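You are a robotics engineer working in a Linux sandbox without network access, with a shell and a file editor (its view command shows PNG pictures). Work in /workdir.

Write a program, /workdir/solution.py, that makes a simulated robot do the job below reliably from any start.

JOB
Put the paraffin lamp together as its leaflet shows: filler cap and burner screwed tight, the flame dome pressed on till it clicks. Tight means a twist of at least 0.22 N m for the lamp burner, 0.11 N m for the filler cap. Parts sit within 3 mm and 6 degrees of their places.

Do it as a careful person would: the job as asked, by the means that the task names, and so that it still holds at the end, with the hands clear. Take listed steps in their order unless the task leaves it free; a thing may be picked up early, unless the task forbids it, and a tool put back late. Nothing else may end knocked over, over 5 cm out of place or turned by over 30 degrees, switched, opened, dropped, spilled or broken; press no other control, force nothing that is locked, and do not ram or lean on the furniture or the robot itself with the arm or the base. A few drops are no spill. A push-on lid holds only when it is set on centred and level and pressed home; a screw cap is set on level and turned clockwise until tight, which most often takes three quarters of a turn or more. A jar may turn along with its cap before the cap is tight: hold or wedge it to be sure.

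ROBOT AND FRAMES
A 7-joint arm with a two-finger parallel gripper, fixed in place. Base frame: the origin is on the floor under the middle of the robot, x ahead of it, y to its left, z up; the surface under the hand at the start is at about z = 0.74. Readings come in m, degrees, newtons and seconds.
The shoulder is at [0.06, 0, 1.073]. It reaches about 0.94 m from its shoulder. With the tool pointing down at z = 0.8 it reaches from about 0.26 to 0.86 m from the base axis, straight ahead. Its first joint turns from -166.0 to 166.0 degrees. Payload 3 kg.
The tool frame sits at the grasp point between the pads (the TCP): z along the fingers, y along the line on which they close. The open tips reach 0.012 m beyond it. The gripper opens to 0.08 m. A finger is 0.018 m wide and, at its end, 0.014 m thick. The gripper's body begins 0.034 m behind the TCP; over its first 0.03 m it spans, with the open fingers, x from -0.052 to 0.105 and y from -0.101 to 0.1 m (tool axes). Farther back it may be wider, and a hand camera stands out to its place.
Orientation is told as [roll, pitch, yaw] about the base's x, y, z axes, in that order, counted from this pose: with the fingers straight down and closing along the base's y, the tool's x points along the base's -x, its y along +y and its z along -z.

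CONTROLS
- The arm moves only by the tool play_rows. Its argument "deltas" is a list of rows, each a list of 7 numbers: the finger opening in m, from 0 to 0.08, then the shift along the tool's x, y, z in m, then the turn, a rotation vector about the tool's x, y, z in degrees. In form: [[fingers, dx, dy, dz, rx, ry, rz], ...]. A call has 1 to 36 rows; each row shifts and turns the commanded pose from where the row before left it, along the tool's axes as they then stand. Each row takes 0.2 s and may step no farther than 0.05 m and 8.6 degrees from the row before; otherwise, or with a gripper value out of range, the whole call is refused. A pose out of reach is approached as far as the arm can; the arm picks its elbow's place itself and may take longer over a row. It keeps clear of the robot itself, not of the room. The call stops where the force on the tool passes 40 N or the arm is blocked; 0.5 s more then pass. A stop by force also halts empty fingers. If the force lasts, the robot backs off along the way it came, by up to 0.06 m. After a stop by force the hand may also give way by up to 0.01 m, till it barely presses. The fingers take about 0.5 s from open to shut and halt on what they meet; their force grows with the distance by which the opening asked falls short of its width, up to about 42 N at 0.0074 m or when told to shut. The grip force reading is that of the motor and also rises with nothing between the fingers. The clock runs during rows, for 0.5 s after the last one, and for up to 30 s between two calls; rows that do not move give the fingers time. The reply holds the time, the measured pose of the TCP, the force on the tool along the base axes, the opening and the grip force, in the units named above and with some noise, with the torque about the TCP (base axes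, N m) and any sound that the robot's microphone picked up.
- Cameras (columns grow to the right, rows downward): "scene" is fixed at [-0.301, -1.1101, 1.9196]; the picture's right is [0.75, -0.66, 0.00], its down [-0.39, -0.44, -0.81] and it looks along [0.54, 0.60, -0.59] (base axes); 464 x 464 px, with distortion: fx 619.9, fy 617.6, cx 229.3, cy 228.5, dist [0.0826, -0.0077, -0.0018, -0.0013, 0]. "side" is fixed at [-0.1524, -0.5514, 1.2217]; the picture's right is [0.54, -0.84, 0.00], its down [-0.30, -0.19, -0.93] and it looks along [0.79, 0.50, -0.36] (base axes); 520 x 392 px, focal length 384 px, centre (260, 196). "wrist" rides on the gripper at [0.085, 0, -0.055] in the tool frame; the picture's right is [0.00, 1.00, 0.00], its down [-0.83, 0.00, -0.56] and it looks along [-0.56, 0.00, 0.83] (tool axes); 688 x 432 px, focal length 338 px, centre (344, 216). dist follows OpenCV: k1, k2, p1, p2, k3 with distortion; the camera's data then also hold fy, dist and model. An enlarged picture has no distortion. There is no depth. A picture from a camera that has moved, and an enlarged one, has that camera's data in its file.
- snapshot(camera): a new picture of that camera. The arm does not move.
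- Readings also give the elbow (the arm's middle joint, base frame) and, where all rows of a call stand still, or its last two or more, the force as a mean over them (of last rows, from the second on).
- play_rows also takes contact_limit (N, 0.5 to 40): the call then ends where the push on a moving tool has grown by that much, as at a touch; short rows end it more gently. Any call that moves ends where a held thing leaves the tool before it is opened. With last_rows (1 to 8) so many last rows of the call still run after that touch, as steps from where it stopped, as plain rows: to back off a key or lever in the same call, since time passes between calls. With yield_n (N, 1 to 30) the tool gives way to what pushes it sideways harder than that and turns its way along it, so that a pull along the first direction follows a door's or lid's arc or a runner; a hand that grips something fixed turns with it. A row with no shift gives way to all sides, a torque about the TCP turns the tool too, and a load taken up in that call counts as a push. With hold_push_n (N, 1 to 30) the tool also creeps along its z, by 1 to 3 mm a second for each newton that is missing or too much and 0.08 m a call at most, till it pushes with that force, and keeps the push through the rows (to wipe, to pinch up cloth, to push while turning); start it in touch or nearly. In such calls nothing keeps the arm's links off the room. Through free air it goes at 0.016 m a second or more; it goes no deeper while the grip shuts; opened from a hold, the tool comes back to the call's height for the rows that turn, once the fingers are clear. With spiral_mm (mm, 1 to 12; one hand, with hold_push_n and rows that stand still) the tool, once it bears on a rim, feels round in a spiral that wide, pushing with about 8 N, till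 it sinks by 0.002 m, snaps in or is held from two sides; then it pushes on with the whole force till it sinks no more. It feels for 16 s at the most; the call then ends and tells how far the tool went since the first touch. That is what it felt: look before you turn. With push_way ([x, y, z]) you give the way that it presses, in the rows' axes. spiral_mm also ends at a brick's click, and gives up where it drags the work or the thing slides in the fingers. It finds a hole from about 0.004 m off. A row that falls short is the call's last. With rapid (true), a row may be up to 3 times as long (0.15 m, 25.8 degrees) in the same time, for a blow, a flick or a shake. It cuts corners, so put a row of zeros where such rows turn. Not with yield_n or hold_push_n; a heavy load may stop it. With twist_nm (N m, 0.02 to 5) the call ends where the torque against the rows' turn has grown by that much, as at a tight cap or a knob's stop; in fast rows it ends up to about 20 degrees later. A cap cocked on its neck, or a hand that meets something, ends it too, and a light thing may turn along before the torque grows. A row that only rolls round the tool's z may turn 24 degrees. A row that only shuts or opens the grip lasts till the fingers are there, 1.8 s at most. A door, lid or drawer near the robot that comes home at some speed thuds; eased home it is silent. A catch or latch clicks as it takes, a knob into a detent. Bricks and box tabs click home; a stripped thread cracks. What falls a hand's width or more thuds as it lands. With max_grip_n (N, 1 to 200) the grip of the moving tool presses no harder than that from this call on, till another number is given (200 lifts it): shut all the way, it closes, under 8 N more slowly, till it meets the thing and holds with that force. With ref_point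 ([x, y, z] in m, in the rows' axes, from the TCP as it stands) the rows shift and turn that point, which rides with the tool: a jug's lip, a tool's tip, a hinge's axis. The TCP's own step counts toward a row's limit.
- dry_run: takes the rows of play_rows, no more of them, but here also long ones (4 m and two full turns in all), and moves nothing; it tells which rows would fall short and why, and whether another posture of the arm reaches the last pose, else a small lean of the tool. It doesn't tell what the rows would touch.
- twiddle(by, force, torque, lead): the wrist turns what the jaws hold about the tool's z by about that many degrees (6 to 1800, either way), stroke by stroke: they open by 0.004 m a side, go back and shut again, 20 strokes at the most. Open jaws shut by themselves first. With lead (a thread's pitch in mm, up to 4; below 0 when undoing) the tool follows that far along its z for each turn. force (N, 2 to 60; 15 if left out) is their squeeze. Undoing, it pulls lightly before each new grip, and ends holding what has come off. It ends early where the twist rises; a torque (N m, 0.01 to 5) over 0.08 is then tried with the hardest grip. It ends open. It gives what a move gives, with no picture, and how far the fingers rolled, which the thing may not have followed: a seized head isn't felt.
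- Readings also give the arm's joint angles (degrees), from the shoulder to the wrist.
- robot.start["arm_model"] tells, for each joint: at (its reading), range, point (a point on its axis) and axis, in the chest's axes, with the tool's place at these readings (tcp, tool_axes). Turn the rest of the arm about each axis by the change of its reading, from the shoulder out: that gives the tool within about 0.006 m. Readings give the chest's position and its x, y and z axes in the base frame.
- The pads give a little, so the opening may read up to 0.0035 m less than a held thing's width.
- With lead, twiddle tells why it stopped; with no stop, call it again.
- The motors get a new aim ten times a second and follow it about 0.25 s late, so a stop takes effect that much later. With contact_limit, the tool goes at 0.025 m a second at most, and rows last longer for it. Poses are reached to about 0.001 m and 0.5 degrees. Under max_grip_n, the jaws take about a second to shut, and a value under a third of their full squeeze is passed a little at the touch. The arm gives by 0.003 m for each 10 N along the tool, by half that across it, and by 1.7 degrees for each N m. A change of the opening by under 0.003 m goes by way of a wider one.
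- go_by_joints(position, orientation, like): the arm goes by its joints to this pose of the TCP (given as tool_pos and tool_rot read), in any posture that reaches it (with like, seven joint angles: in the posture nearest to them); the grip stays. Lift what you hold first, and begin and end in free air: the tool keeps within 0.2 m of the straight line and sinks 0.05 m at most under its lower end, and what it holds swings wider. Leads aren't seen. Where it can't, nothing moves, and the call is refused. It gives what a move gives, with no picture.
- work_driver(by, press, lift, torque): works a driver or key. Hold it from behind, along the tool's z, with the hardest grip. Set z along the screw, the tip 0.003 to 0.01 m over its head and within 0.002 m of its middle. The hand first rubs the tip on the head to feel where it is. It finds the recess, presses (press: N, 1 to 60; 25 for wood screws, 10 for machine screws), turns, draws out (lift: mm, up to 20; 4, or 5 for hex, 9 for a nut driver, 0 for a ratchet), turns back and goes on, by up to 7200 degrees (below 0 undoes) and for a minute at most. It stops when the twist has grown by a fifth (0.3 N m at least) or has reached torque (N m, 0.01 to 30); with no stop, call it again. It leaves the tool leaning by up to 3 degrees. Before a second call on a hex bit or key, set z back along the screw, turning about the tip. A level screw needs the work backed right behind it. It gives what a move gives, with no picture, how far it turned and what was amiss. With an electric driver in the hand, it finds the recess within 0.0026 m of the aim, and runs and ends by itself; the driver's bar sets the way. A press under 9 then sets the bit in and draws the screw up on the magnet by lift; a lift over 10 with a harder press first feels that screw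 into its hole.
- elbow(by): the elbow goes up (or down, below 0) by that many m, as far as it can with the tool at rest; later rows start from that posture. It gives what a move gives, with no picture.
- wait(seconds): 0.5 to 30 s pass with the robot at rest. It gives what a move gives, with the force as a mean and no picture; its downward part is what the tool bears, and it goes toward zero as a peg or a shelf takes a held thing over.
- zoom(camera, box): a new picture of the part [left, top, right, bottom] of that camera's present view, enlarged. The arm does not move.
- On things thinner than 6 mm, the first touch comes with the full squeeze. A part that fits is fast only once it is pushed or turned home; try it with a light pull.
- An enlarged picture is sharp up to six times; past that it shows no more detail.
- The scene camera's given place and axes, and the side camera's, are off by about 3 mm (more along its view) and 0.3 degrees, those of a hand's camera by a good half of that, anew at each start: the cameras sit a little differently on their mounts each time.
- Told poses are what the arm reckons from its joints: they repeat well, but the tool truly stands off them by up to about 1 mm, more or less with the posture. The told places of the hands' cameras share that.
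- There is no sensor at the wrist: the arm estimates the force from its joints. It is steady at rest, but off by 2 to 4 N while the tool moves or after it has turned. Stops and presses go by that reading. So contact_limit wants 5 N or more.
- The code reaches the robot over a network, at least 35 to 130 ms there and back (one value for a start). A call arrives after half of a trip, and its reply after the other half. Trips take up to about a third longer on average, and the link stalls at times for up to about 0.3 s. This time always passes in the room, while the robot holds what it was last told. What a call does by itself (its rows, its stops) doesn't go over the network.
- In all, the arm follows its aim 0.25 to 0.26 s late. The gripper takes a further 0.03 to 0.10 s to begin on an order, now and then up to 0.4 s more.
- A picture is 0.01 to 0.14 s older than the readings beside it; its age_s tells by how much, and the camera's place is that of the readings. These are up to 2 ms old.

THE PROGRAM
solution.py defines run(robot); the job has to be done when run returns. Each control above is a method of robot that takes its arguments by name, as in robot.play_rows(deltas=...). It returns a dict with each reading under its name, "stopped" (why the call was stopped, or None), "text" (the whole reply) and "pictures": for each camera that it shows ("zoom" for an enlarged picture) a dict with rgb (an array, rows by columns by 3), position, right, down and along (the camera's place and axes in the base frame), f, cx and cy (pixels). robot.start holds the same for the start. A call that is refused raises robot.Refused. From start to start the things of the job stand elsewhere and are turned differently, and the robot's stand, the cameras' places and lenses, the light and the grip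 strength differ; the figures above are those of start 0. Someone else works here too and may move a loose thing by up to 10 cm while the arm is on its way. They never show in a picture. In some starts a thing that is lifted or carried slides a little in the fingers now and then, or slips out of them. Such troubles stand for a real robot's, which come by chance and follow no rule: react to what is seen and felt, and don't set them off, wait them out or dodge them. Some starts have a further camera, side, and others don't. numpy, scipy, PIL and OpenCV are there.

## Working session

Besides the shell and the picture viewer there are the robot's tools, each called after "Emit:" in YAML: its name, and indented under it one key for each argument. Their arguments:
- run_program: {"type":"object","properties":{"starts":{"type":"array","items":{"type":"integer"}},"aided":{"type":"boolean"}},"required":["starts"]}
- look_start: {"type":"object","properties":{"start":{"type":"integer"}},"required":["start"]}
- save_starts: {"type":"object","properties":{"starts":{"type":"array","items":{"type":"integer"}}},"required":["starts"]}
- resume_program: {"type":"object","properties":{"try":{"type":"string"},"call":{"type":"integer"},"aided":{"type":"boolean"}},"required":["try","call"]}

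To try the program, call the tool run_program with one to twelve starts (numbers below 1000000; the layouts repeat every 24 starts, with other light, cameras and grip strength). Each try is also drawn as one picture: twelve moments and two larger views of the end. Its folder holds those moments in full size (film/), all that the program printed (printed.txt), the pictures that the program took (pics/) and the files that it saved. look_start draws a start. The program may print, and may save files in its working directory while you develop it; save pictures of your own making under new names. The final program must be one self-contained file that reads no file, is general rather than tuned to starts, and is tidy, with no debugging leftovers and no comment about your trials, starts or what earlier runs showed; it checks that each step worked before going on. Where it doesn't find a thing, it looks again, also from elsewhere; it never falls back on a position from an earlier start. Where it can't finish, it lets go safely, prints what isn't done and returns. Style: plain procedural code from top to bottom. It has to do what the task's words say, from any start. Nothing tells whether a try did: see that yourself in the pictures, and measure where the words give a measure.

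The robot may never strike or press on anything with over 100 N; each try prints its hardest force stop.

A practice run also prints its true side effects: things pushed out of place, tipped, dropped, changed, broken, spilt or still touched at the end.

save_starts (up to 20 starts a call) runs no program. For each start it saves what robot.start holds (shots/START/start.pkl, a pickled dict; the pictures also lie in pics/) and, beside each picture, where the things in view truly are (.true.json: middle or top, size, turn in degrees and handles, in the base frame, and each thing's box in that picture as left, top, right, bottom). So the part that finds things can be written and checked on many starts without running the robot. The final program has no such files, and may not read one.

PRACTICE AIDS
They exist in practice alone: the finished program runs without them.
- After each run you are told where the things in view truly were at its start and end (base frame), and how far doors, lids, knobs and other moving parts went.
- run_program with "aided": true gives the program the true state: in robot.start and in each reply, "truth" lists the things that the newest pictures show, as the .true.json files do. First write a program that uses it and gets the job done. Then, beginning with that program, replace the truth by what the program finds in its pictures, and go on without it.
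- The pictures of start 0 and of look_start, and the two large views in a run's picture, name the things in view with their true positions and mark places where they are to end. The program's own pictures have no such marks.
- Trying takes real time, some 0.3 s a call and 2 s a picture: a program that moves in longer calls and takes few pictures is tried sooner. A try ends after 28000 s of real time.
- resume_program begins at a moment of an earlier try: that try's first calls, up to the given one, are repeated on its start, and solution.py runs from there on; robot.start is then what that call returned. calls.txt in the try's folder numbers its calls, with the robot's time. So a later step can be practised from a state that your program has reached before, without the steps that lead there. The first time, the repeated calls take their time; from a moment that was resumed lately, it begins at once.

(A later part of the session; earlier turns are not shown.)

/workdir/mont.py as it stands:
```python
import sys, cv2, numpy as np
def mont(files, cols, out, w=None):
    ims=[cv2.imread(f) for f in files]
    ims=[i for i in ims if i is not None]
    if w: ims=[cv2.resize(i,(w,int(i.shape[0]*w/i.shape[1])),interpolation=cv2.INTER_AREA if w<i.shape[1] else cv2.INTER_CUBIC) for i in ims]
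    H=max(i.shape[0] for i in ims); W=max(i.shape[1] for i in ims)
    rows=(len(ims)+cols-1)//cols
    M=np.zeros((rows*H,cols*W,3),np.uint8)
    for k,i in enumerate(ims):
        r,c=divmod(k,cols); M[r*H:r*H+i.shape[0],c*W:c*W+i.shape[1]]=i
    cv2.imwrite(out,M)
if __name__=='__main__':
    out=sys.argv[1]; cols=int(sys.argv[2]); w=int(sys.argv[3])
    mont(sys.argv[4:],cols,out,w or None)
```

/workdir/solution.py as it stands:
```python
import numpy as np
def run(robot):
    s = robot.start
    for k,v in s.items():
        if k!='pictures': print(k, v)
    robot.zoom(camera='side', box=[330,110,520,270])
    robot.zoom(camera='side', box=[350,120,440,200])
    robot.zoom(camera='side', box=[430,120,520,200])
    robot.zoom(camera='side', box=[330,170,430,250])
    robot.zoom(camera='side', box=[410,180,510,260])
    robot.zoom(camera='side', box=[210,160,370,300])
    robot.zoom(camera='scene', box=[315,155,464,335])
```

View /workdir/tmp/scenes.png

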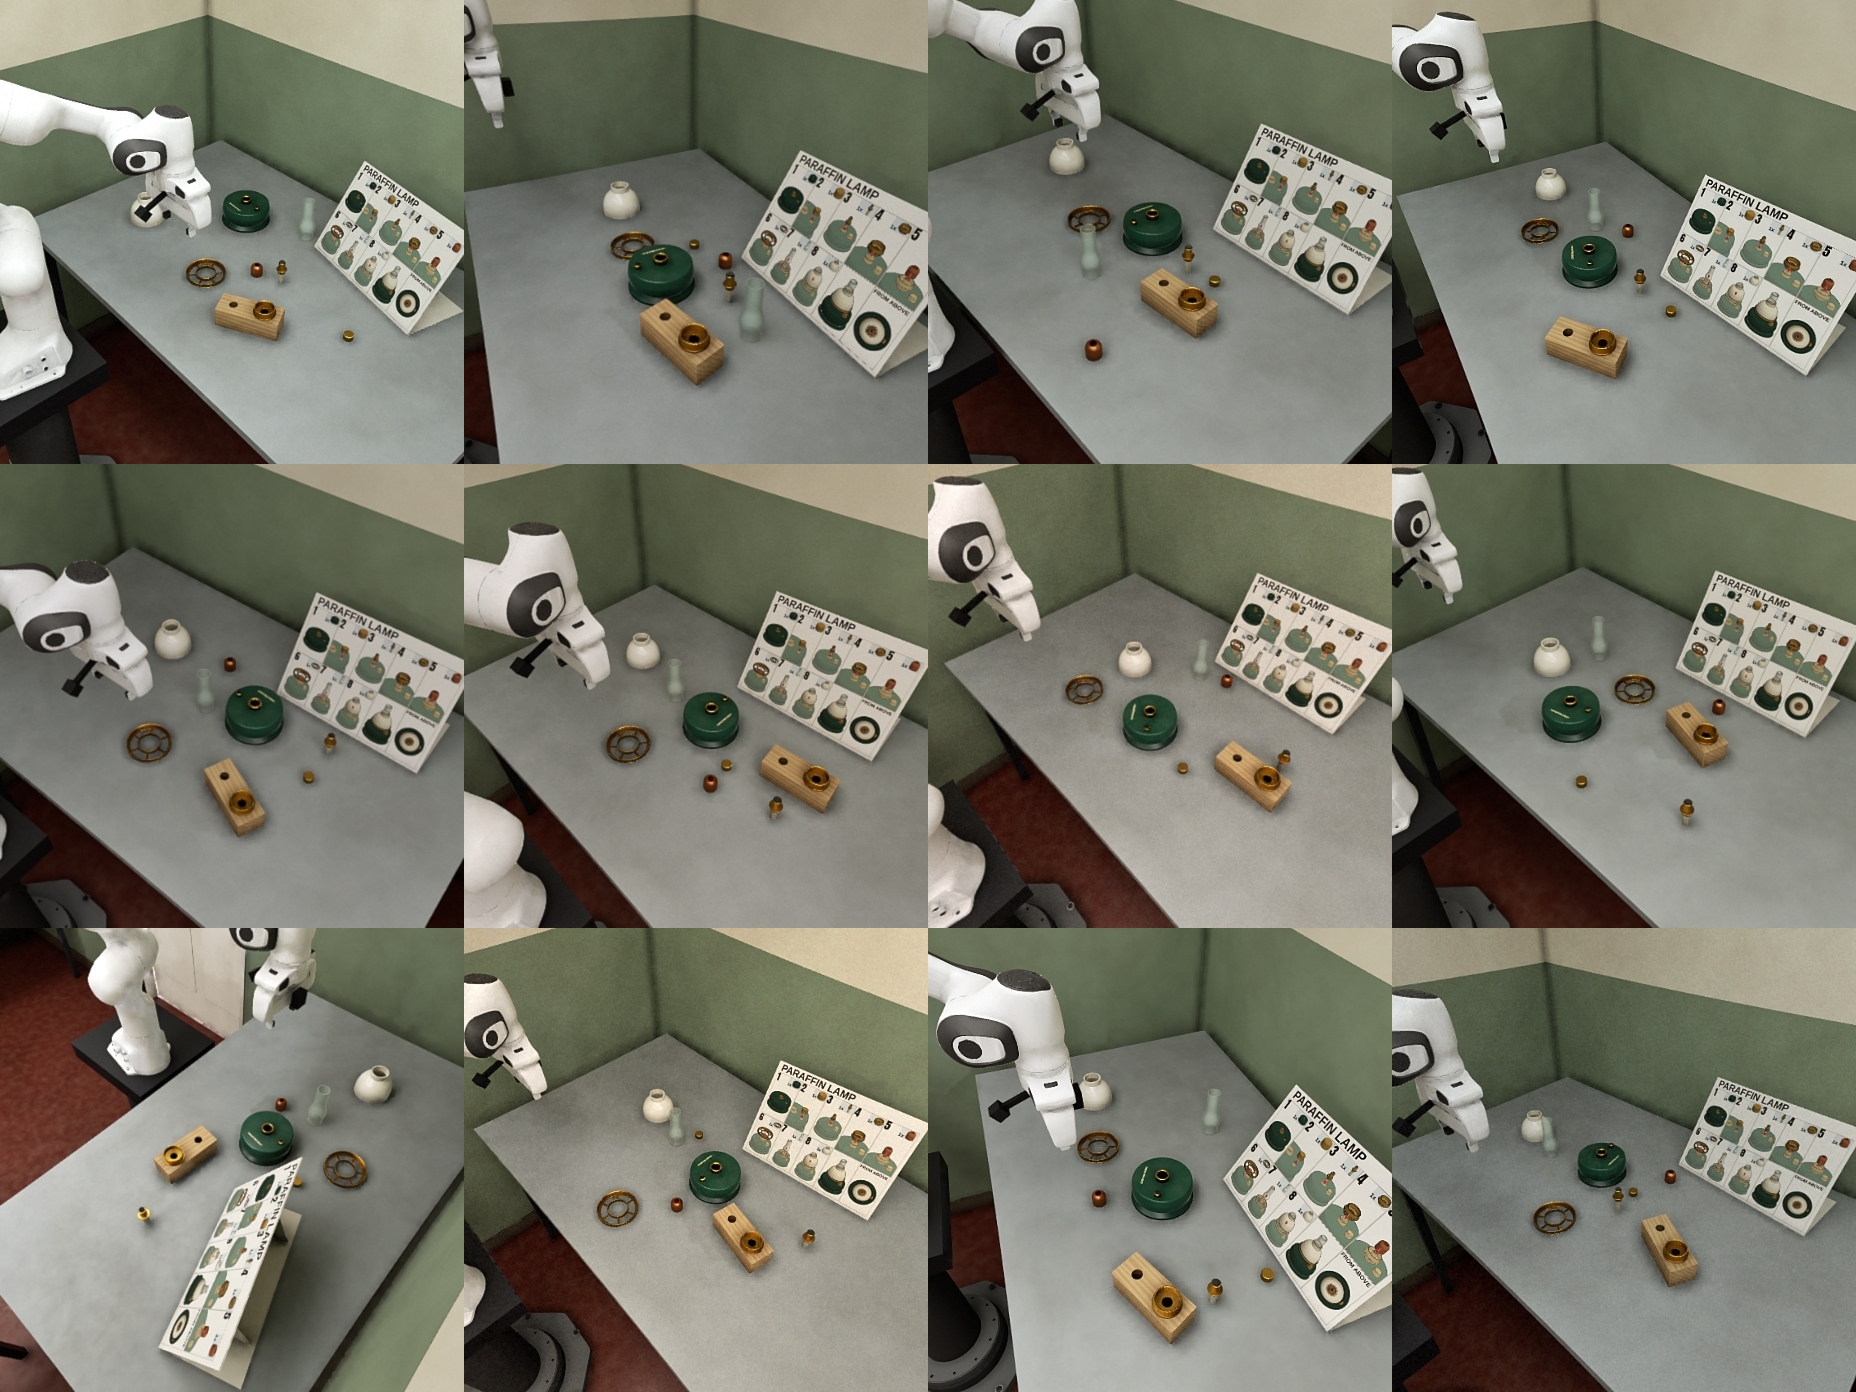

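View /workdir/tmp/wrists.png

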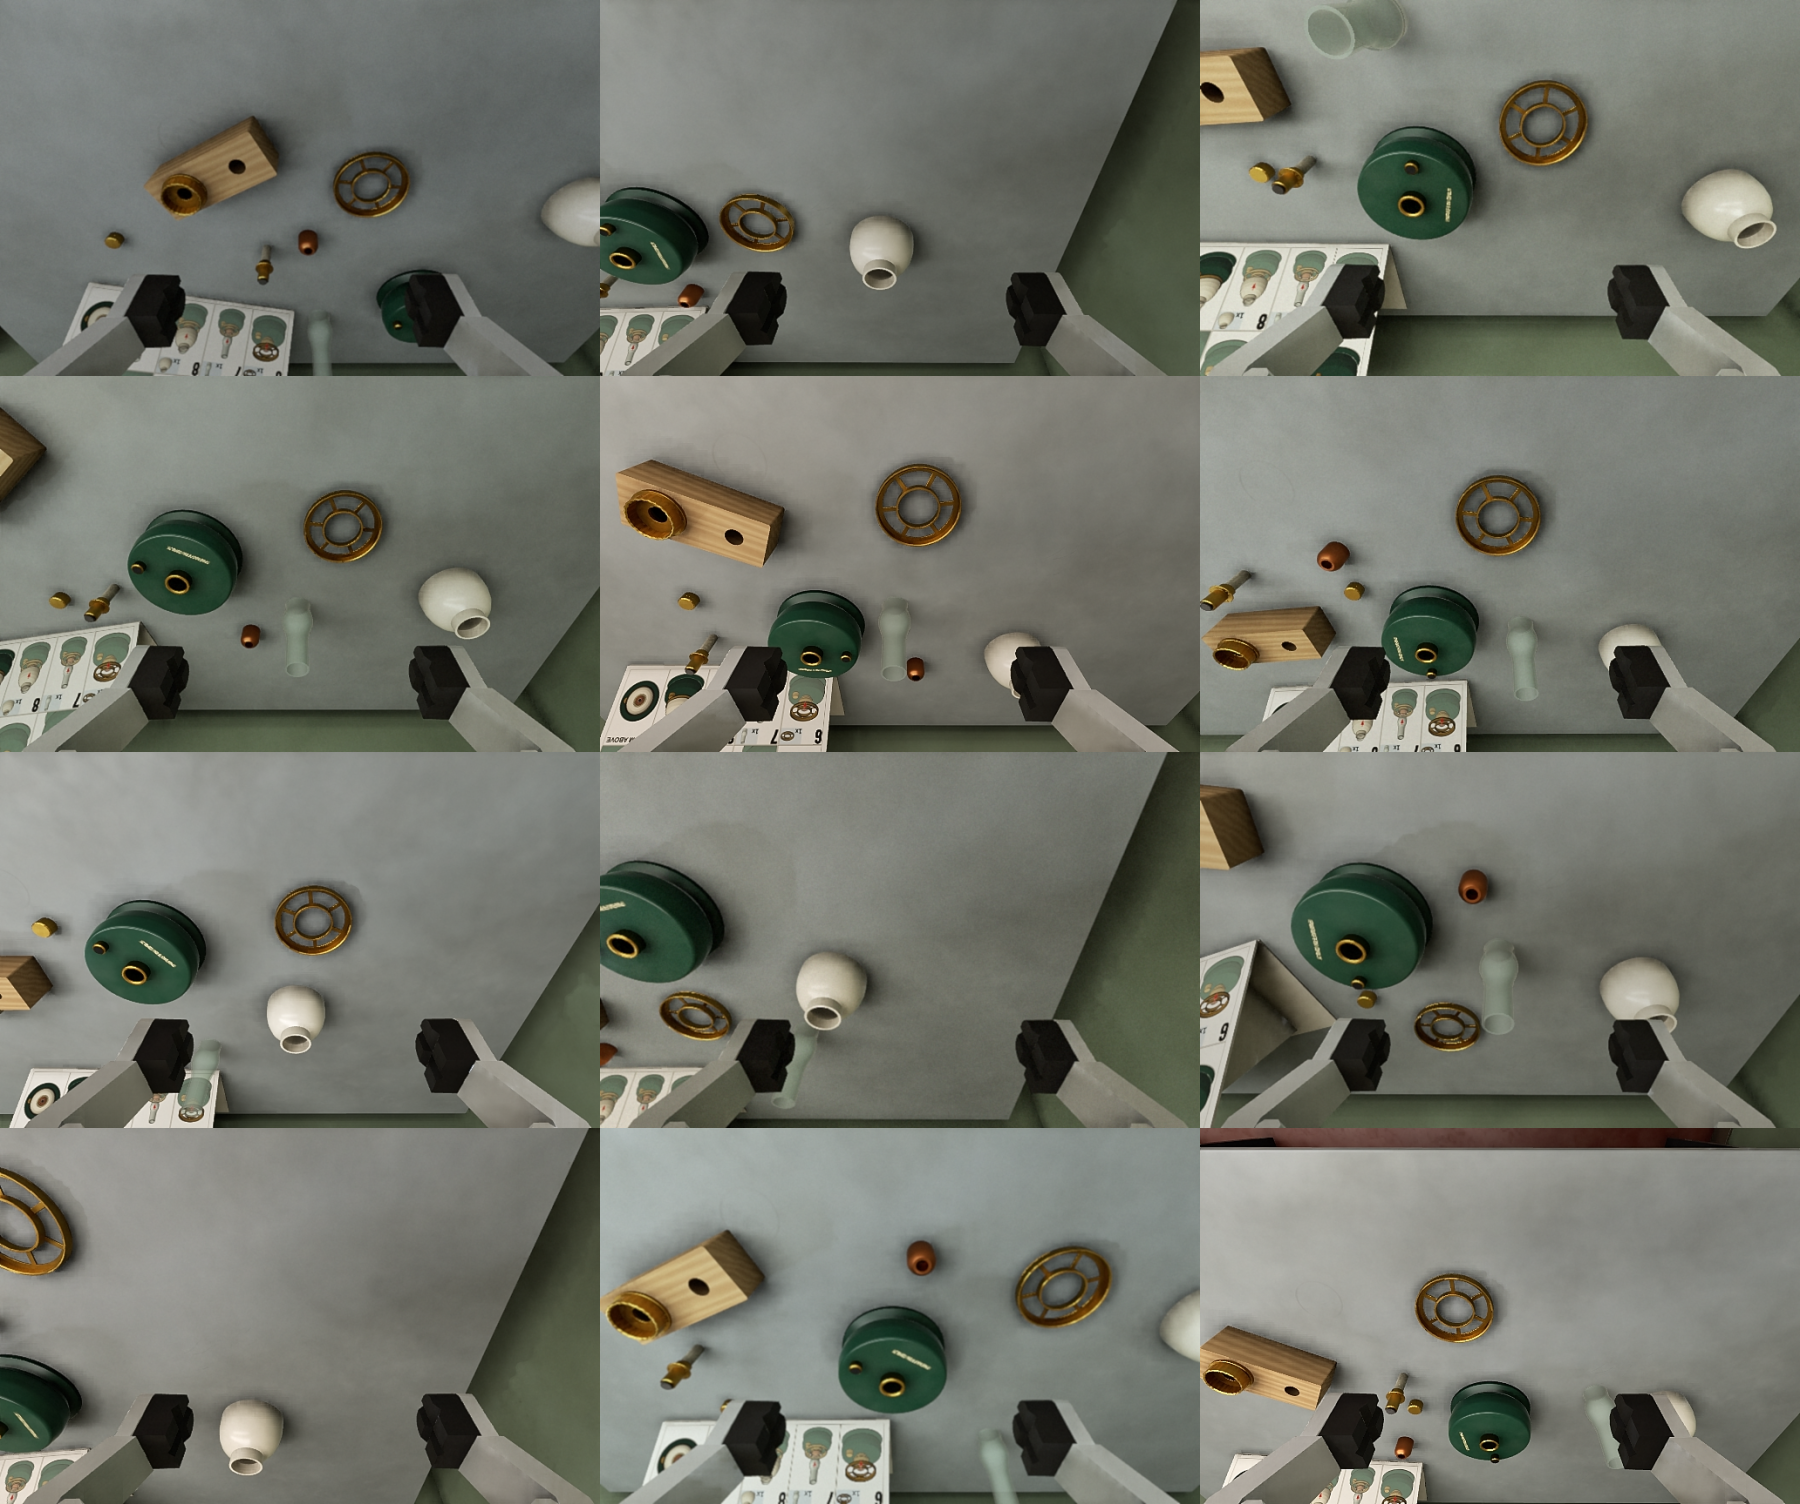

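```bash
cd /workdir; mkdir -p dev; cat > dev/lib0.py <<'EOF'
import numpy as np, cv2, pickle
from scipy.spatial.transform import Rotation as Rot
R0=np.diag([-1.,1.,-1.])
def rpy2R(rpy): return Rot.from_euler('xyz',rpy,degrees=True).as_matrix()@R0
def R2rpy(R): return Rot.from_matrix(R@R0.T).as_euler('xyz',degrees=True)
def toolR(yaw,lean=0.):
    # lean>0: fingers point away from the camera side
    return Rot.from_euler('z',yaw,degrees=True).as_matrix()@Rot.from_euler('y',-lean,degrees=True).as_matrix()@R0
class S: pass
def init(robot):
    S.robot=robot; S.r=robot.start; S.grip=0.08 if robot.start['width']>0.075 else 0.0
    S.truth={}
    note(robot.start)
def note(r):
    if 'tool_pos' in r: S.r=r
    for t in r.get('truth',[]) or []: S.truth[t['name']]=t
    return r
def pose(): return np.array(S.r['tool_pos']),rpy2R(S.r['tool_rot'])
def brief(r,tag=''):
    print(tag,'t',r.get('clock'),'p',r.get('tool_pos'),'r',r.get('tool_rot'),'F',r.get('force'),'T',r.get('wrist_torque'),'w',r.get('width'),r.get('finger_force'),'stop',r.get('stopped'), {k:v for k,v in r.items() if k not in('clock','tool_pos','tool_rot','force','wrist_torque','width','finger_force','stopped','text','pictures','truth','joint angles','elbow','chest position','chest axes','arm_model')})
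def rows_to(p0,R0_,p,R,step=0.04,ang=8.,grip=None):
    g=S.grip if grip is None else grip
    rv=Rot.from_matrix(R0_.T@R).as_rotvec()
    n=int(max(1,np.ceil(np.linalg.norm(p-p0)/step-1e-6),np.ceil(np.degrees(np.linalg.norm(rv))/ang)))
    rows=[];Rc=R0_.copy();dR=Rot.from_rotvec(rv/n).as_matrix()
    for i in range(n):
        rows.append([g,*(Rc.T@(p-p0)/n),*np.degrees(rv/n)]);Rc=Rc@dR
    return [[float(v) for v in r] for r in rows]
def move(p,R=None,step=0.04,ang=8.,**kw):
    p0,Rn=pose(); R=Rn if R is None else R
    rows=rows_to(p0,Rn,np.array(p,float),R,step,ang)
    for i in range(0,len(rows),36):
        r=note(S.robot.play_rows(deltas=rows[i:i+36],**kw))
        if r['stopped']: break
    return r
def grip(w,n=1,**kw):
    S.grip=w
    return note(S.robot.play_rows(deltas=[[w,0,0,0,0,0,0]]*n,**kw))
CAMP=np.array([0.085,0,-0.055]); CAMA=np.array([-0.56,0,0.83]);CAMA/=np.linalg.norm(CAMA)
def viewpose(t,d,yaw,lean=0):
    R=toolR(yaw,lean); return np.array(t)-R@(CAMP+CAMA*d),R
def proj(pic,P):
    d=np.asarray(P,float)-pic['position']
    z=d@pic['along']
    return np.stack([pic['cx']+pic['f']*(d@pic['right'])/z,pic['cy']+pic['f']*(d@pic['down'])/z],-1)
def wristcam():
    p,R=pose()
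    return dict(position=p+R@CAMP,right=R@[0,1,0.],down=R@np.array([-CAMA[2],0,CAMA[0]]),along=R@CAMA,f=337.7,cx=344.,cy=216.)
def zoom_on(P,rad):
    c=wristcam(); u=proj(c,P); h=max(36,c['f']*rad/np.linalg.norm(P-c['position'])); w=h*688/432
    h=min(h,216);w=min(w,344)
    u=np.clip(u,[w,h],[688-w,432-h])
    return note(S.robot.zoom(camera='wrist',box=[int(u[0]-w),int(u[1]-h),int(u[0]+w),int(u[1]+h)]))
EOF
cat > dev/e1.py <<'EOF'
def run(robot):
    init(robot)
    T=dict(S.truth)
    for name,rad in [('lamp tank',.1),('filler cap',.025),('wick tube',.05),('lamp burner',.045),('flame dome',.03),('shade ring',.07),('lamp chimney',.085),('lamp shade',.07)]:
        c=np.array(T[name]['centre'])
        az=np.degrees(np.arctan2(c[1],c[0]-.06))
        for lean,d in ((-25,.33),(25,.36)):
            p,R=viewpose(c,d,az,lean)
            r=move(p,R); brief(r,name); print(p.round(4),R2rpy(R).round(2), list(r['pictures']))
            zoom_on(c,rad)
        if name=='lamp tank': print(r['text'])
EOF
cat dev/lib0.py dev/e1.py > solution.py
```

```text
(no output)
```

Emit:
run_program:
  starts: [3]
  aided: true

```text
start 3: the program ran to its end; ended at 45 s after 32 calls; force stops 0; side effects: none; picture: runs/003_start3/film.png
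truly, at the start (base frame, m): lamp tank middle [0.617, -0.135, 0.78], turned -116.0 degrees; wick tube middle [0.683, -0.286, 0.78], turned -81.0 degrees; shade ring middle [0.566, 0.099, 0.746], turned 23.0 degrees; lamp chimney middle [0.729, 0.031, 0.807], turned 46.0 degrees; lamp shade middle [0.697, 0.3, 0.782], turned 133.0 degrees; filler cap middle [0.708, -0.388, 0.749], turned 177.0 degrees; lamp burner middle [0.497, -0.415, 0.799], turned -55.0 degrees; flame dome middle [0.794, -0.059, 0.757], turned 122.0 degrees
truly, at the end (base frame, m): lamp tank middle [0.617, -0.135, 0.78], turned -116.0 degrees; wick tube middle [0.683, -0.286, 0.78], turned -81.0 degrees; shade ring middle [0.566, 0.099, 0.746], turned 23.0 degrees; lamp chimney middle [0.729, 0.031, 0.807], turned 46.0 degrees; lamp shade middle [0.697, 0.3, 0.782], turned 133.0 degrees; filler cap middle [0.708, -0.388, 0.749], turned 177.0 degrees; lamp burner middle [0.497, -0.415, 0.799], turned -55.0 degrees; flame dome middle [0.794, -0.059, 0.757], turned 122.0 degrees
 -43.4] F [0.3, 2.5, 0.8] T [-0.09, 0.16, 0.0] w 0.0799 0.0 stop None {"joints allow a turn about the tool's z of": [170.0, -260.0]}
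[ 0.3459 -0.2715  0.9704] [  0.   -25.   -43.52] []
flame dome t 25.6 p [0.7641, -0.0733, 0.9943] r [-1.3, 21.9, -7.6] F [0.5, 1.4, -1.1] T [-0.22, 0.09, 0.03] w 0.0799 0.1 stop None {'out of reach, approached as far as the arm can': 'row 13 (row 13: the arm is stretched; short by 0.035 m and 4.0 degrees)', "joints allow a turn about the tool's z of": [120.0, -210.0]}
[ 0.7961 -0.0592  0.9972] [ 0.  25.  -4.6] []
flame dome t 28.2 p [0.586, -0.0422, 0.9286] r [0.1, -25.2, -4.4] F [2.1, 1.6, -0.1] T [-0.18, 0.09, -0.06] w 0.0799 0.0 stop None {"joints allow a turn about the tool's z of": [170.0, -210.0]}
[ 0.5863 -0.0423  0.9284] [  0.  -25.   -4.6] []
shade ring t 30.3 p [0.569, 0.0986, 0.9866] r [-0.1, 25.0, 10.9] F [0.7, -0.6, -1.4] T [0.11, -0.07, -0.29] w 0.0799 0.2 stop None {"joints allow a turn about the tool's z of": [160.0, -200.0]}
[0.5681 0.0994 0.9862] [ 0.   25.   11.07] []
shade ring t 32.6 p [0.3861, 0.0649, 0.9255] r [0.3, -19.1, 11.0] F [0.6, 2.8, 0.2] T [-0.48, 0.09, -0.25] w 0.0799 0.1 stop None {'out of reach, approached as far as the arm can': "row 7 (row 7: the arm would meet the robot's body; short by 0.026 m and 6.0 degrees)", "joints allow a turn about the tool's z of": [70.0, 0.0]}
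[0.3616 0.059  0.9174] [  0.   -25.    11.07] []
lamp chimney t 35.6 p [0.7313, 0.0308, 1.0462] r [-0.3, 25.1, 2.3] F [-1.3, 1.6, -1.6] T [-0.39, -0.21, -0.16] w 0.0799 0.0 stop None {"joints allow a turn about the tool's z of": [100.0, -220.0]}
[0.7311 0.0311 1.0472] [ 0.   25.    2.65] []
lamp chimney t 38.0 p [0.5212, 0.0211, 0.9787] r [0.3, -25.0, 2.6] F [0.9, 1.4, 0.2] T [-0.15, -0.03, 0.0] w 0.0799 0.1 stop None {"joints allow a turn about the tool's z of": [170.0, -260.0]}
[0.5209 0.0214 0.9784] [  0.   -25.     2.65] []
lamp shade t 41.9 p [0.6923, 0.2921, 1.0202] r [-0.2, 23.4, 24.4] F [0.8, 0.1, -2.8] T [-0.19, 0.23, -0.32] w 0.0799 0.1 stop None {'out of reach, approached as far as the arm can': 'row 9 (row 9: the arm is stretched; short by 0.011 m and 2.0 degrees)', "joints allow a turn about the tool's z of": [120.0, -210.0]}
[0.6989 0.3009 1.0222] [-0.   25.   25.22] []
lamp shade t 44.7 p [0.5087, 0.2102, 0.9537] r [-0.3, -25.1, 25.3] F [1.9, -0.2, 0.1] T [-0.2, 0.12, -0.17] w 0.0799 0.0 stop None {"joints allow a turn about the tool's z of": [110.0, -260.0]}
[0.5085 0.2112 0.9534] [  0.   -25.    25.22] []
```

```bash
cd /workdir; head -c 2500 runs/003_start3/printed.txt; ls runs/003_start3/pics; python3 mont.py tmp/a.png 2 0 $(ls runs/003_start3/pics/*zoom.png | head -8);  python3 mont.py tmp/b.png 2 0 $(ls runs/003_start3/pics/*zoom.png | tail -8); cat runs/003_start3/pics/004_zoom.json
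```

```text
lamp tank t 2.0 p [0.6186, -0.1358, 1.0206] r [0.0, 24.9, -13.6] F [-0.1, 0.1, 0.1] T [-0.1, -0.06, -0.13] w 0.0799 0.0 stop None {"joints allow a turn about the tool's z of": [130.0, -210.0]}
[ 0.6191 -0.1355  1.0202] [  0.    25.   -13.62] []
lamp tank t 6.0 p [0.415, -0.0859, 0.951] r [-0.1, -24.8, -13.8] F [0.8, 2.9, -1.0] T [-0.42, 0.08, -0.15] w 0.0799 0.0 stop None {"joints allow a turn about the tool's z of": [90.0, -70.0]}
[ 0.4145 -0.0859  0.9514] [  0.   -25.   -13.62] []
clock: 6.0
tool_pos: [0.415, -0.0859, 0.951]
tool_rot: [-0.1, -24.8, -13.8]
force: [0.8, 2.9, -1.0]
wrist_torque: [-0.42, 0.08, -0.15]
width: 0.0799
finger_force: 0.0
joint angles: [14.9, -30.2, -44.3, 170.5, -63.9, 15.6, 44.0]
elbow: [-0.03, -0.083, 1.3761]
joints allow a turn about the tool's z of: [90.0, -70.0]
chest position: [-0.0001, -0.0, 1.073]
chest axes: [[1.0, 0.0, -0.0001], [0.0, 1.0, 0.0], [0.0001, 0.0, 1.0]]
filler cap t 9.3 p [0.6816, -0.3577, 0.9866] r [1.0, 19.9, -28.7] F [0.3, 1.7, -0.2] T [-0.32, 0.01, -0.04] w 0.0799 0.0 stop None {'out of reach, approached as far as the arm can': 'row 10 (row 10: the arm is stretched; short by 0.004 m and 0.0 degrees)', "joints allow a turn about the tool's z of": [110.0, -210.0]}
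[ 0.7098 -0.3891  0.9892] [ -0.    25.   -30.91] []
filler cap t 11.7 p [0.528, -0.2813, 0.9202] r [0.0, -25.1, -31.0] F [-0.8, 1.4, -1.0] T [-0.18, -0.02, 0.0] w 0.0799 0.0 stop None {"joints allow a turn about the tool's z of": [100.0, -260.0]}
[ 0.5293 -0.281   0.9204] [  0.   -25.   -30.91] []
wick tube t 14.2 p [0.6884, -0.2834, 1.0188] r [0.3, 25.3, -24.3] F [2.3, 4.9, -1.9] T [-0.46, 0.3, -0.06] w 0.0799 0.1 stop None {"joints allow a turn about the tool's z of": [110.0, -220.0]}
[ 0.6849 -0.2869  1.0202] [  0.    25.   -24.66] []
wick tube t 16.8 p [0.4905, -0.2022, 0.9515] r [-0.6, -25.2, -24.8] F [1.3, 3.3, -0.1] T [-0.36, 0.15, -0.05] w 0.0799 0.0 stop None {"joints allow a turn about the tool's z of": [170.0, -260.0]}
[ 0.4937 -0.1991  0.9514] [  0.   -25.   -24.66] []
lamp burner t 18.9 p [0.5006, -0.416, 1.0389] r [0.7, 24.8, -42.8] F [-0.9, 3.0, -1.3] T [-0.17, 0.02, 0.06] w 0.0799 0.1 stop None {"joints allow a turn about the tool's z of": [110.0, -240.0]}
[ 0.4985 -0.4165  1.0392] [ -0.    25.   -43.52] []
lamp burner t 21.0 p [0.3454, -0.272, 0.9713] r [-0.6, -25.0, -43.4] F [0.3, 2.5, 0.8] T [-0.09, 0.16, 0.0] w 0.0799 0.0 stop None {"joints allow a turn about the tool's z of": [170.0, -260.0]}
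[ 0.3459 -0.2715  0.9704] [  0.   000_scene.json
000_scene.png
000_side.json
000_side.png
000_wrist.json
000_wrist.png
002_zoom.json
002_zoom.png
005_zoom.json
005_zoom.png
007_zoom.json
007_zoom.png
010_zoom.json
010_zoom.png
012_zoom.json
012_zoom.png
015_zoom.json
015_zoom.png
017_zoom.json
017_zoom.png
019_zoom.json
019_zoom.png
022_zoom.json
022_zoom.png
024_zoom.json
024_zoom.png
026_zoom.json
026_zoom.png
029_zoom.json
029_zoom.png
031_zoom.json
031_zoom.png
034_zoom.json
034_zoom.png
036_zoom.json
036_zoom.png
039_zoom.json
039_zoom.pngcat: runs/003_start3/pics/004_zoom.json: No such file or directory
```

View /workdir/tmp/a.png

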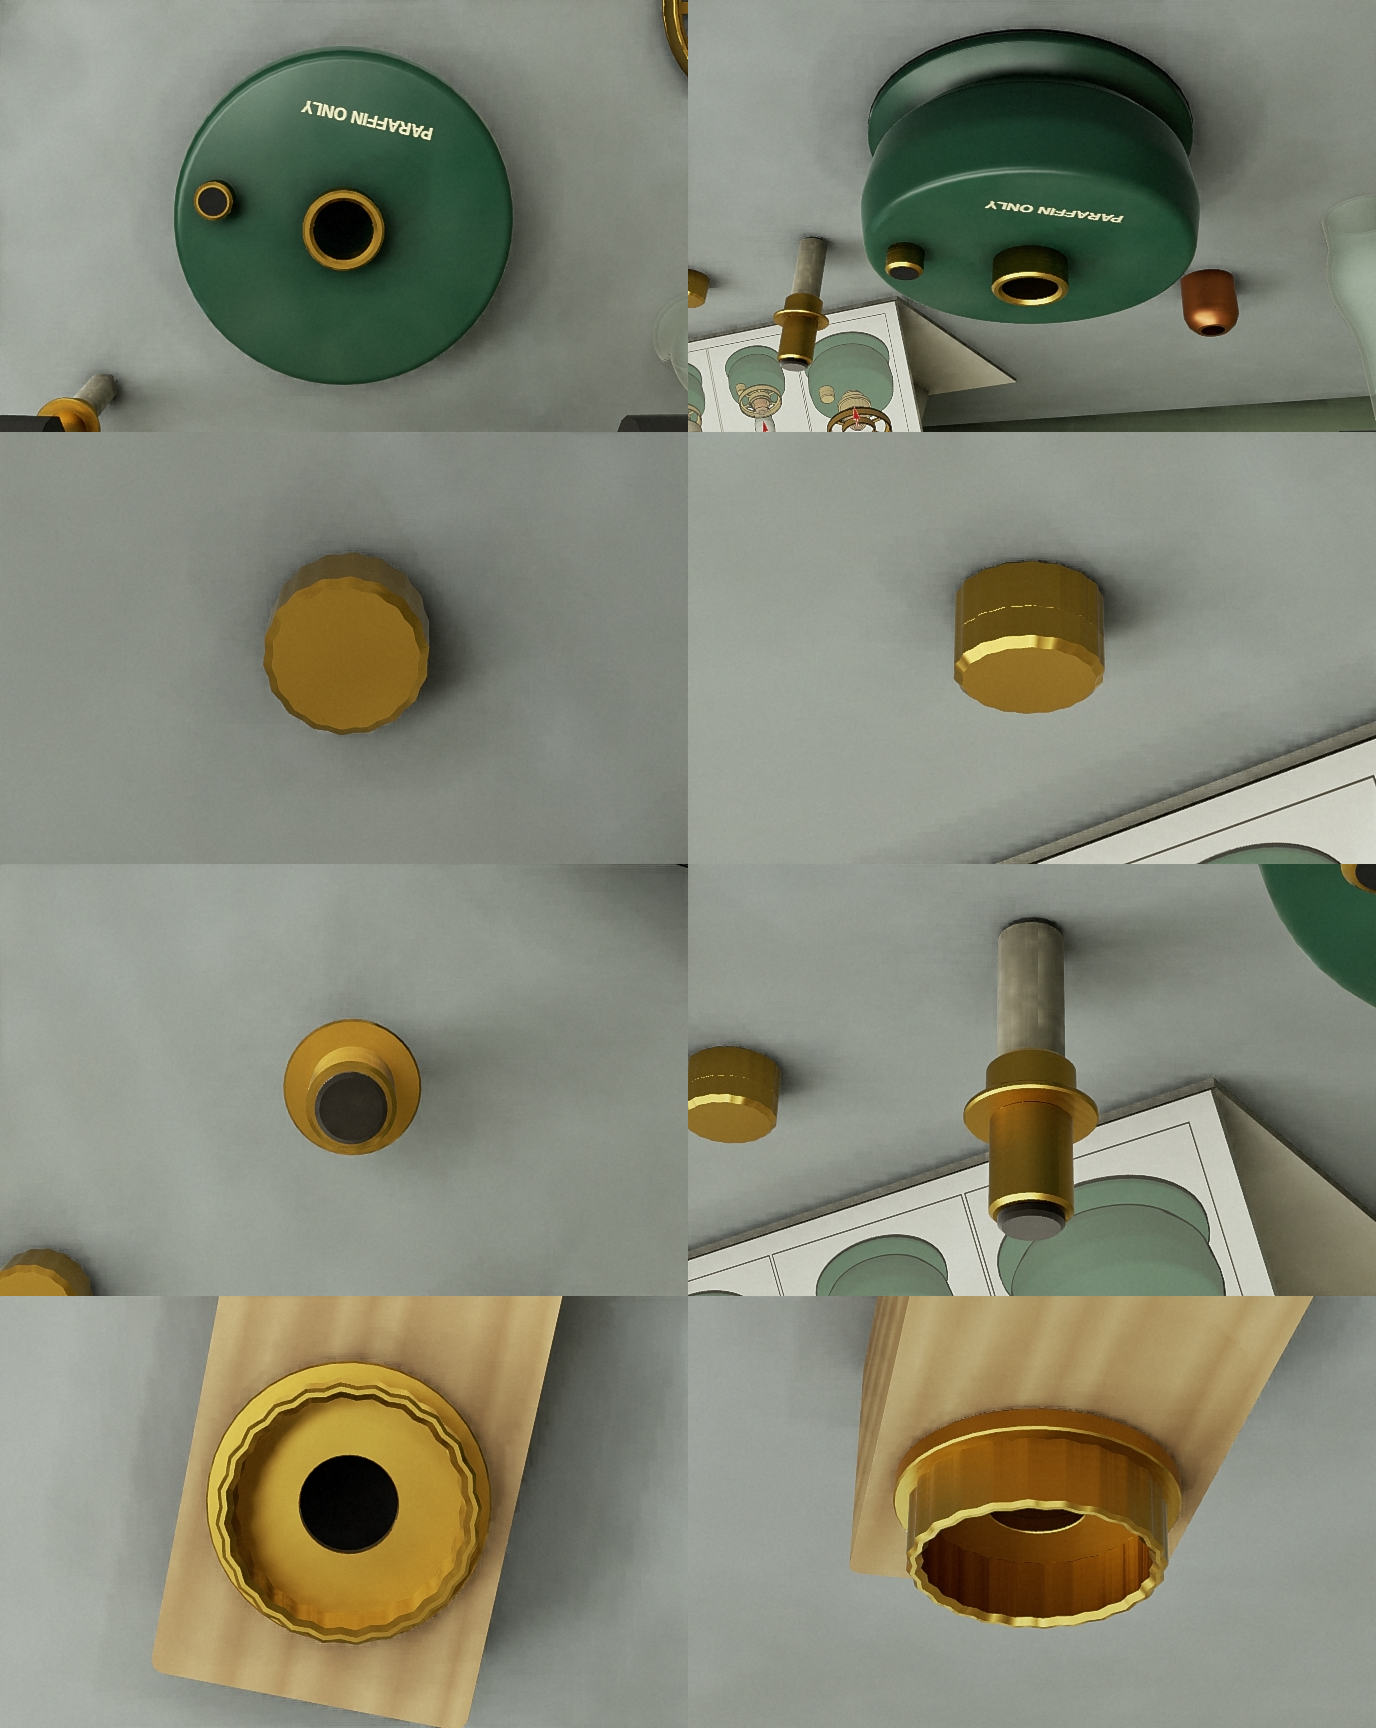

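View /workdir/tmp/b.png

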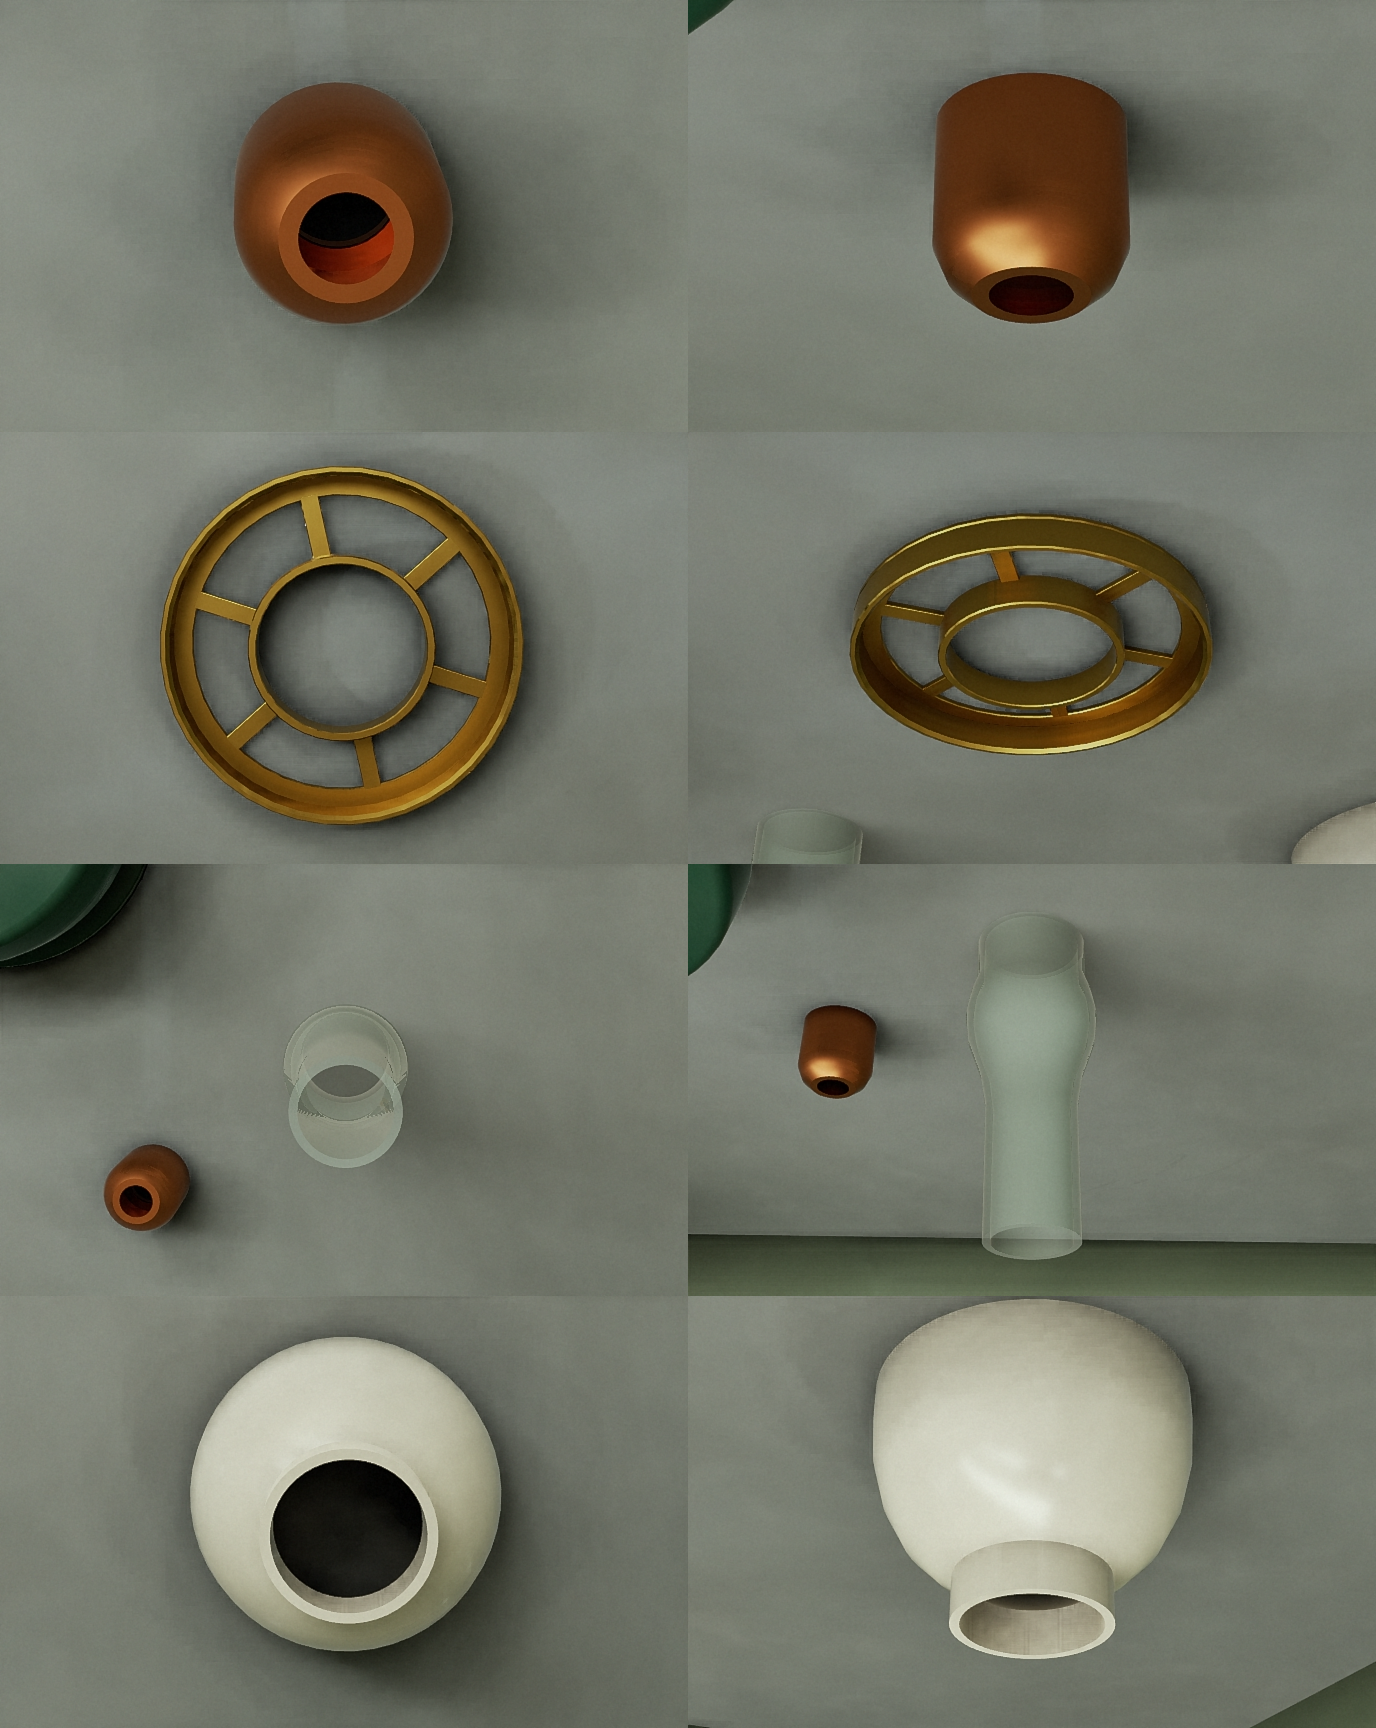

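```bash
cd /workdir; cat > dev/e2.py <<'EOF'
def zoom_fixed(cam,P,rad):
    c=S.robot.start['pictures'][cam]; H,W=c['rgb'].shape[:2]
    u=proj(c,P); h=c['f']*rad/np.linalg.norm(P-c['position']); w=h*W/H
    u=np.clip(u,[w,h],[W-w,H-h])
    return S.robot.zoom(camera=cam,box=[int(u[0]-w),int(u[1]-h),int(u[0]+w),int(u[1]+h)])
def run(robot):
    init(robot)
    c=robot.start['pictures']['side']
    P=np.array([0.42,-0.2,0.93])
    d=P-c['position']; az=np.degrees(np.arctan2(d[1],d[0]))
    for yaw in (az-90,az,az+90):
        r=move(P,toolR(yaw)); brief(r)
        r=note(robot.wait(seconds=0.5)); brief(r)
        r=note(robot.wait(seconds=1)); brief(r)
        r=move(P,toolR(yaw)); brief(r)
        zoom_fixed('side',P+[0,0,0.06],0.11)
        zoom_fixed('side',P+[0,0,0.14],0.22)
    robot.zoom(camera='wrist',box=[400,290,600,415])
    r=grip(0.03); brief(r)
    robot.zoom(camera='wrist',box=[244,290,444,415])
    r=grip(0.0); brief(r)
    robot.snapshot(camera='wrist')
    r=move(P,toolR(az)); 
    zoom_fixed('side',P+[0,0,0.02],0.05)
    r=grip(0.04); brief(r)
    zoom_fixed('side',P+[0,0,0.02],0.05)
    print(robot.dry_run(deltas=[[0.04,0,0,0.1,0,0,0],[0.04,-0.6,0,0,0,0,0]]))
    r=robot.go_by_joints(position=[0.55,0.1,1.1],orientation=[0,30,180]); print(r['text'])
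    robot.snapshot(camera='wrist')
    robot.snapshot(camera='scene')
EOF
cat dev/lib0.py dev/e2.py > solution.py
```

```text
(no output)
```

Emit:
run_program:
  starts: [5]
  aided: true

```text
start 5: the program ran to its end; ended at 29 s after 31 calls; force stops 0; side effects: none; picture: runs/004_start5/film.png
truly, at the start (base frame, m): lamp tank middle [0.673, 0.029, 0.78], turned 1.0 degrees; wick tube middle [0.57, -0.257, 0.78], turned 51.0 degrees; shade ring middle [0.472, 0.142, 0.746], turned 143.0 degrees; lamp chimney middle [0.686, 0.182, 0.807], turned 99.0 degrees; lamp shade middle [0.739, 0.387, 0.782], turned -171.0 degrees; filler cap middle [0.6, -0.091, 0.749], turned -82.0 degrees; lamp burner middle [0.687, -0.285, 0.799], turned -84.0 degrees; flame dome middle [0.53, -0.1, 0.757], turned 71.0 degrees
truly, at the end (base frame, m): lamp tank middle [0.673, 0.029, 0.78], turned 1.0 degrees; wick tube middle [0.57, -0.257, 0.78], turned 51.0 degrees; shade ring middle [0.472, 0.142, 0.746], turned 143.0 degrees; lamp chimney middle [0.686, 0.182, 0.807], turned 99.0 degrees; lamp shade middle [0.739, 0.387, 0.782], turned -171.0 degrees; filler cap middle [0.6, -0.091, 0.749], turned -82.0 degrees; lamp burner middle [0.687, -0.285, 0.799], turned -84.0 degrees; flame dome middle [0.53, -0.1, 0.757], turned 71.0 degrees
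0.01, -0.01] w 0.0799 0.0 stop None {"joints allow a turn about the tool's z of": [290.0, -70.0]}
 t 21.0 p [0.42, -0.1996, 0.9299] r [0.2, -0.1, 149.8] F [2.3, -0.6, 0.3] T [-0.05, 0.15, 0.04] w 0.0301 0.0 stop None {'mean force': [1.65, -0.47, -0.06], "joints allow a turn about the tool's z of": [290.0, -70.0]}
 t 22.1 p [0.42, -0.1996, 0.9299] r [0.2, -0.1, 149.8] F [2.2, -0.6, 0.3] T [-0.03, 0.12, 0.03] w 0.0 21.2 stop None {'mean force': [2.26, -0.55, 0.28], "joints allow a turn about the tool's z of": [290.0, -70.0]}
 t 26.3 p [0.4199, -0.2001, 0.9306] r [-0.1, -0.1, 59.8] F [1.5, 0.0, -0.9] T [-0.03, 0.0, -0.11] w 0.04 0.2 stop None {'mean force': [1.58, -0.07, -0.82], "joints allow a turn about the tool's z of": [200.0, -160.0]}
{'stopped': None, 'text': 'every row is in reach', 'every row is in reach': '', 'truth': [{'name': 'lamp tank', 'centre': [0.673, 0.029, 0.78], 'size': [0.156, 0.156, 0.08], 'yaw': 1.0, 'tilt': 0, 'foot_top_z': [0.74, 0.82]}, {'name': 'wick tube', 'centre': [0.57, -0.257, 0.78], 'size': [0.031, 0.031, 0.079], 'yaw': 51.0, 'tilt': 0, 'foot_top_z': [0.74, 0.819]}, {'name': 'shade ring', 'centre': [0.472, 0.142, 0.746], 'size': [0.115, 0.115, 0.013], 'yaw': 143.0, 'tilt': 0, 'foot_top_z': [0.74, 0.753]}, {'name': 'lamp chimney', 'centre': [0.686, 0.182, 0.807], 'size': [0.053, 0.053, 0.135], 'yaw': 99.0, 'tilt': 0, 'foot_top_z': [0.74, 0.875]}, {'name': 'lamp shade', 'centre': [0.739, 0.387, 0.782], 'size': [0.106, 0.106, 0.084], 'yaw': -171.0, 'tilt': 0, 'foot_top_z': [0.74, 0.824]}, {'name': 'filler cap', 'centre': [0.6, -0.091, 0.749], 'size': [0.027, 0.027, 0.017], 'yaw': -82.0, 'tilt': 0, 'foot_top_z': [0.74, 0.757]}, {'name': 'lamp burner', 'centre': [0.687, -0.285, 0.799], 'size': [0.059, 0.059, 0.031], 'yaw': -84.0, 'tilt': 0, 'foot_top_z':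 [0.784, 0.815]}, {'name': 'flame dome', 'centre': [0.53, -0.1, 0.757], 'size': [0.034, 0.034, 0.035], 'yaw': 71.0, 'tilt': 0, 'foot_top_z': [0.74, 0.775]}, {'name': 'wooden wick holder', 'centre': [0.682, -0.245, 0.768], 'size': [0.17, 0.07, 0.055], 'yaw': -84.0, 'tilt': 0, 'foot_top_z': [0.74, 0.795]}], 'pictures': {}}
clock: 28.7
tool_pos: [0.5499, 0.1003, 1.1002]
tool_rot: [0.0, 30.1, 179.9]
force: [1.5, -4.1, -1.5]
wrist_torque: [0.28, -0.09, 0.29]
width: 0.04
finger_force: 0.0
joint angles: [50.7, -26.1, -38.1, 144.6, -42.6, 32.6, -136.8]
elbow: [0.0479, -0.0951, 1.385]
chest position: [-0.0, 0.0003, 1.073]
chest axes: [[1.0, 0.0001, 0.0], [-0.0001, 1.0, 0.0], [0.0, 0.0, 1.0]]
```

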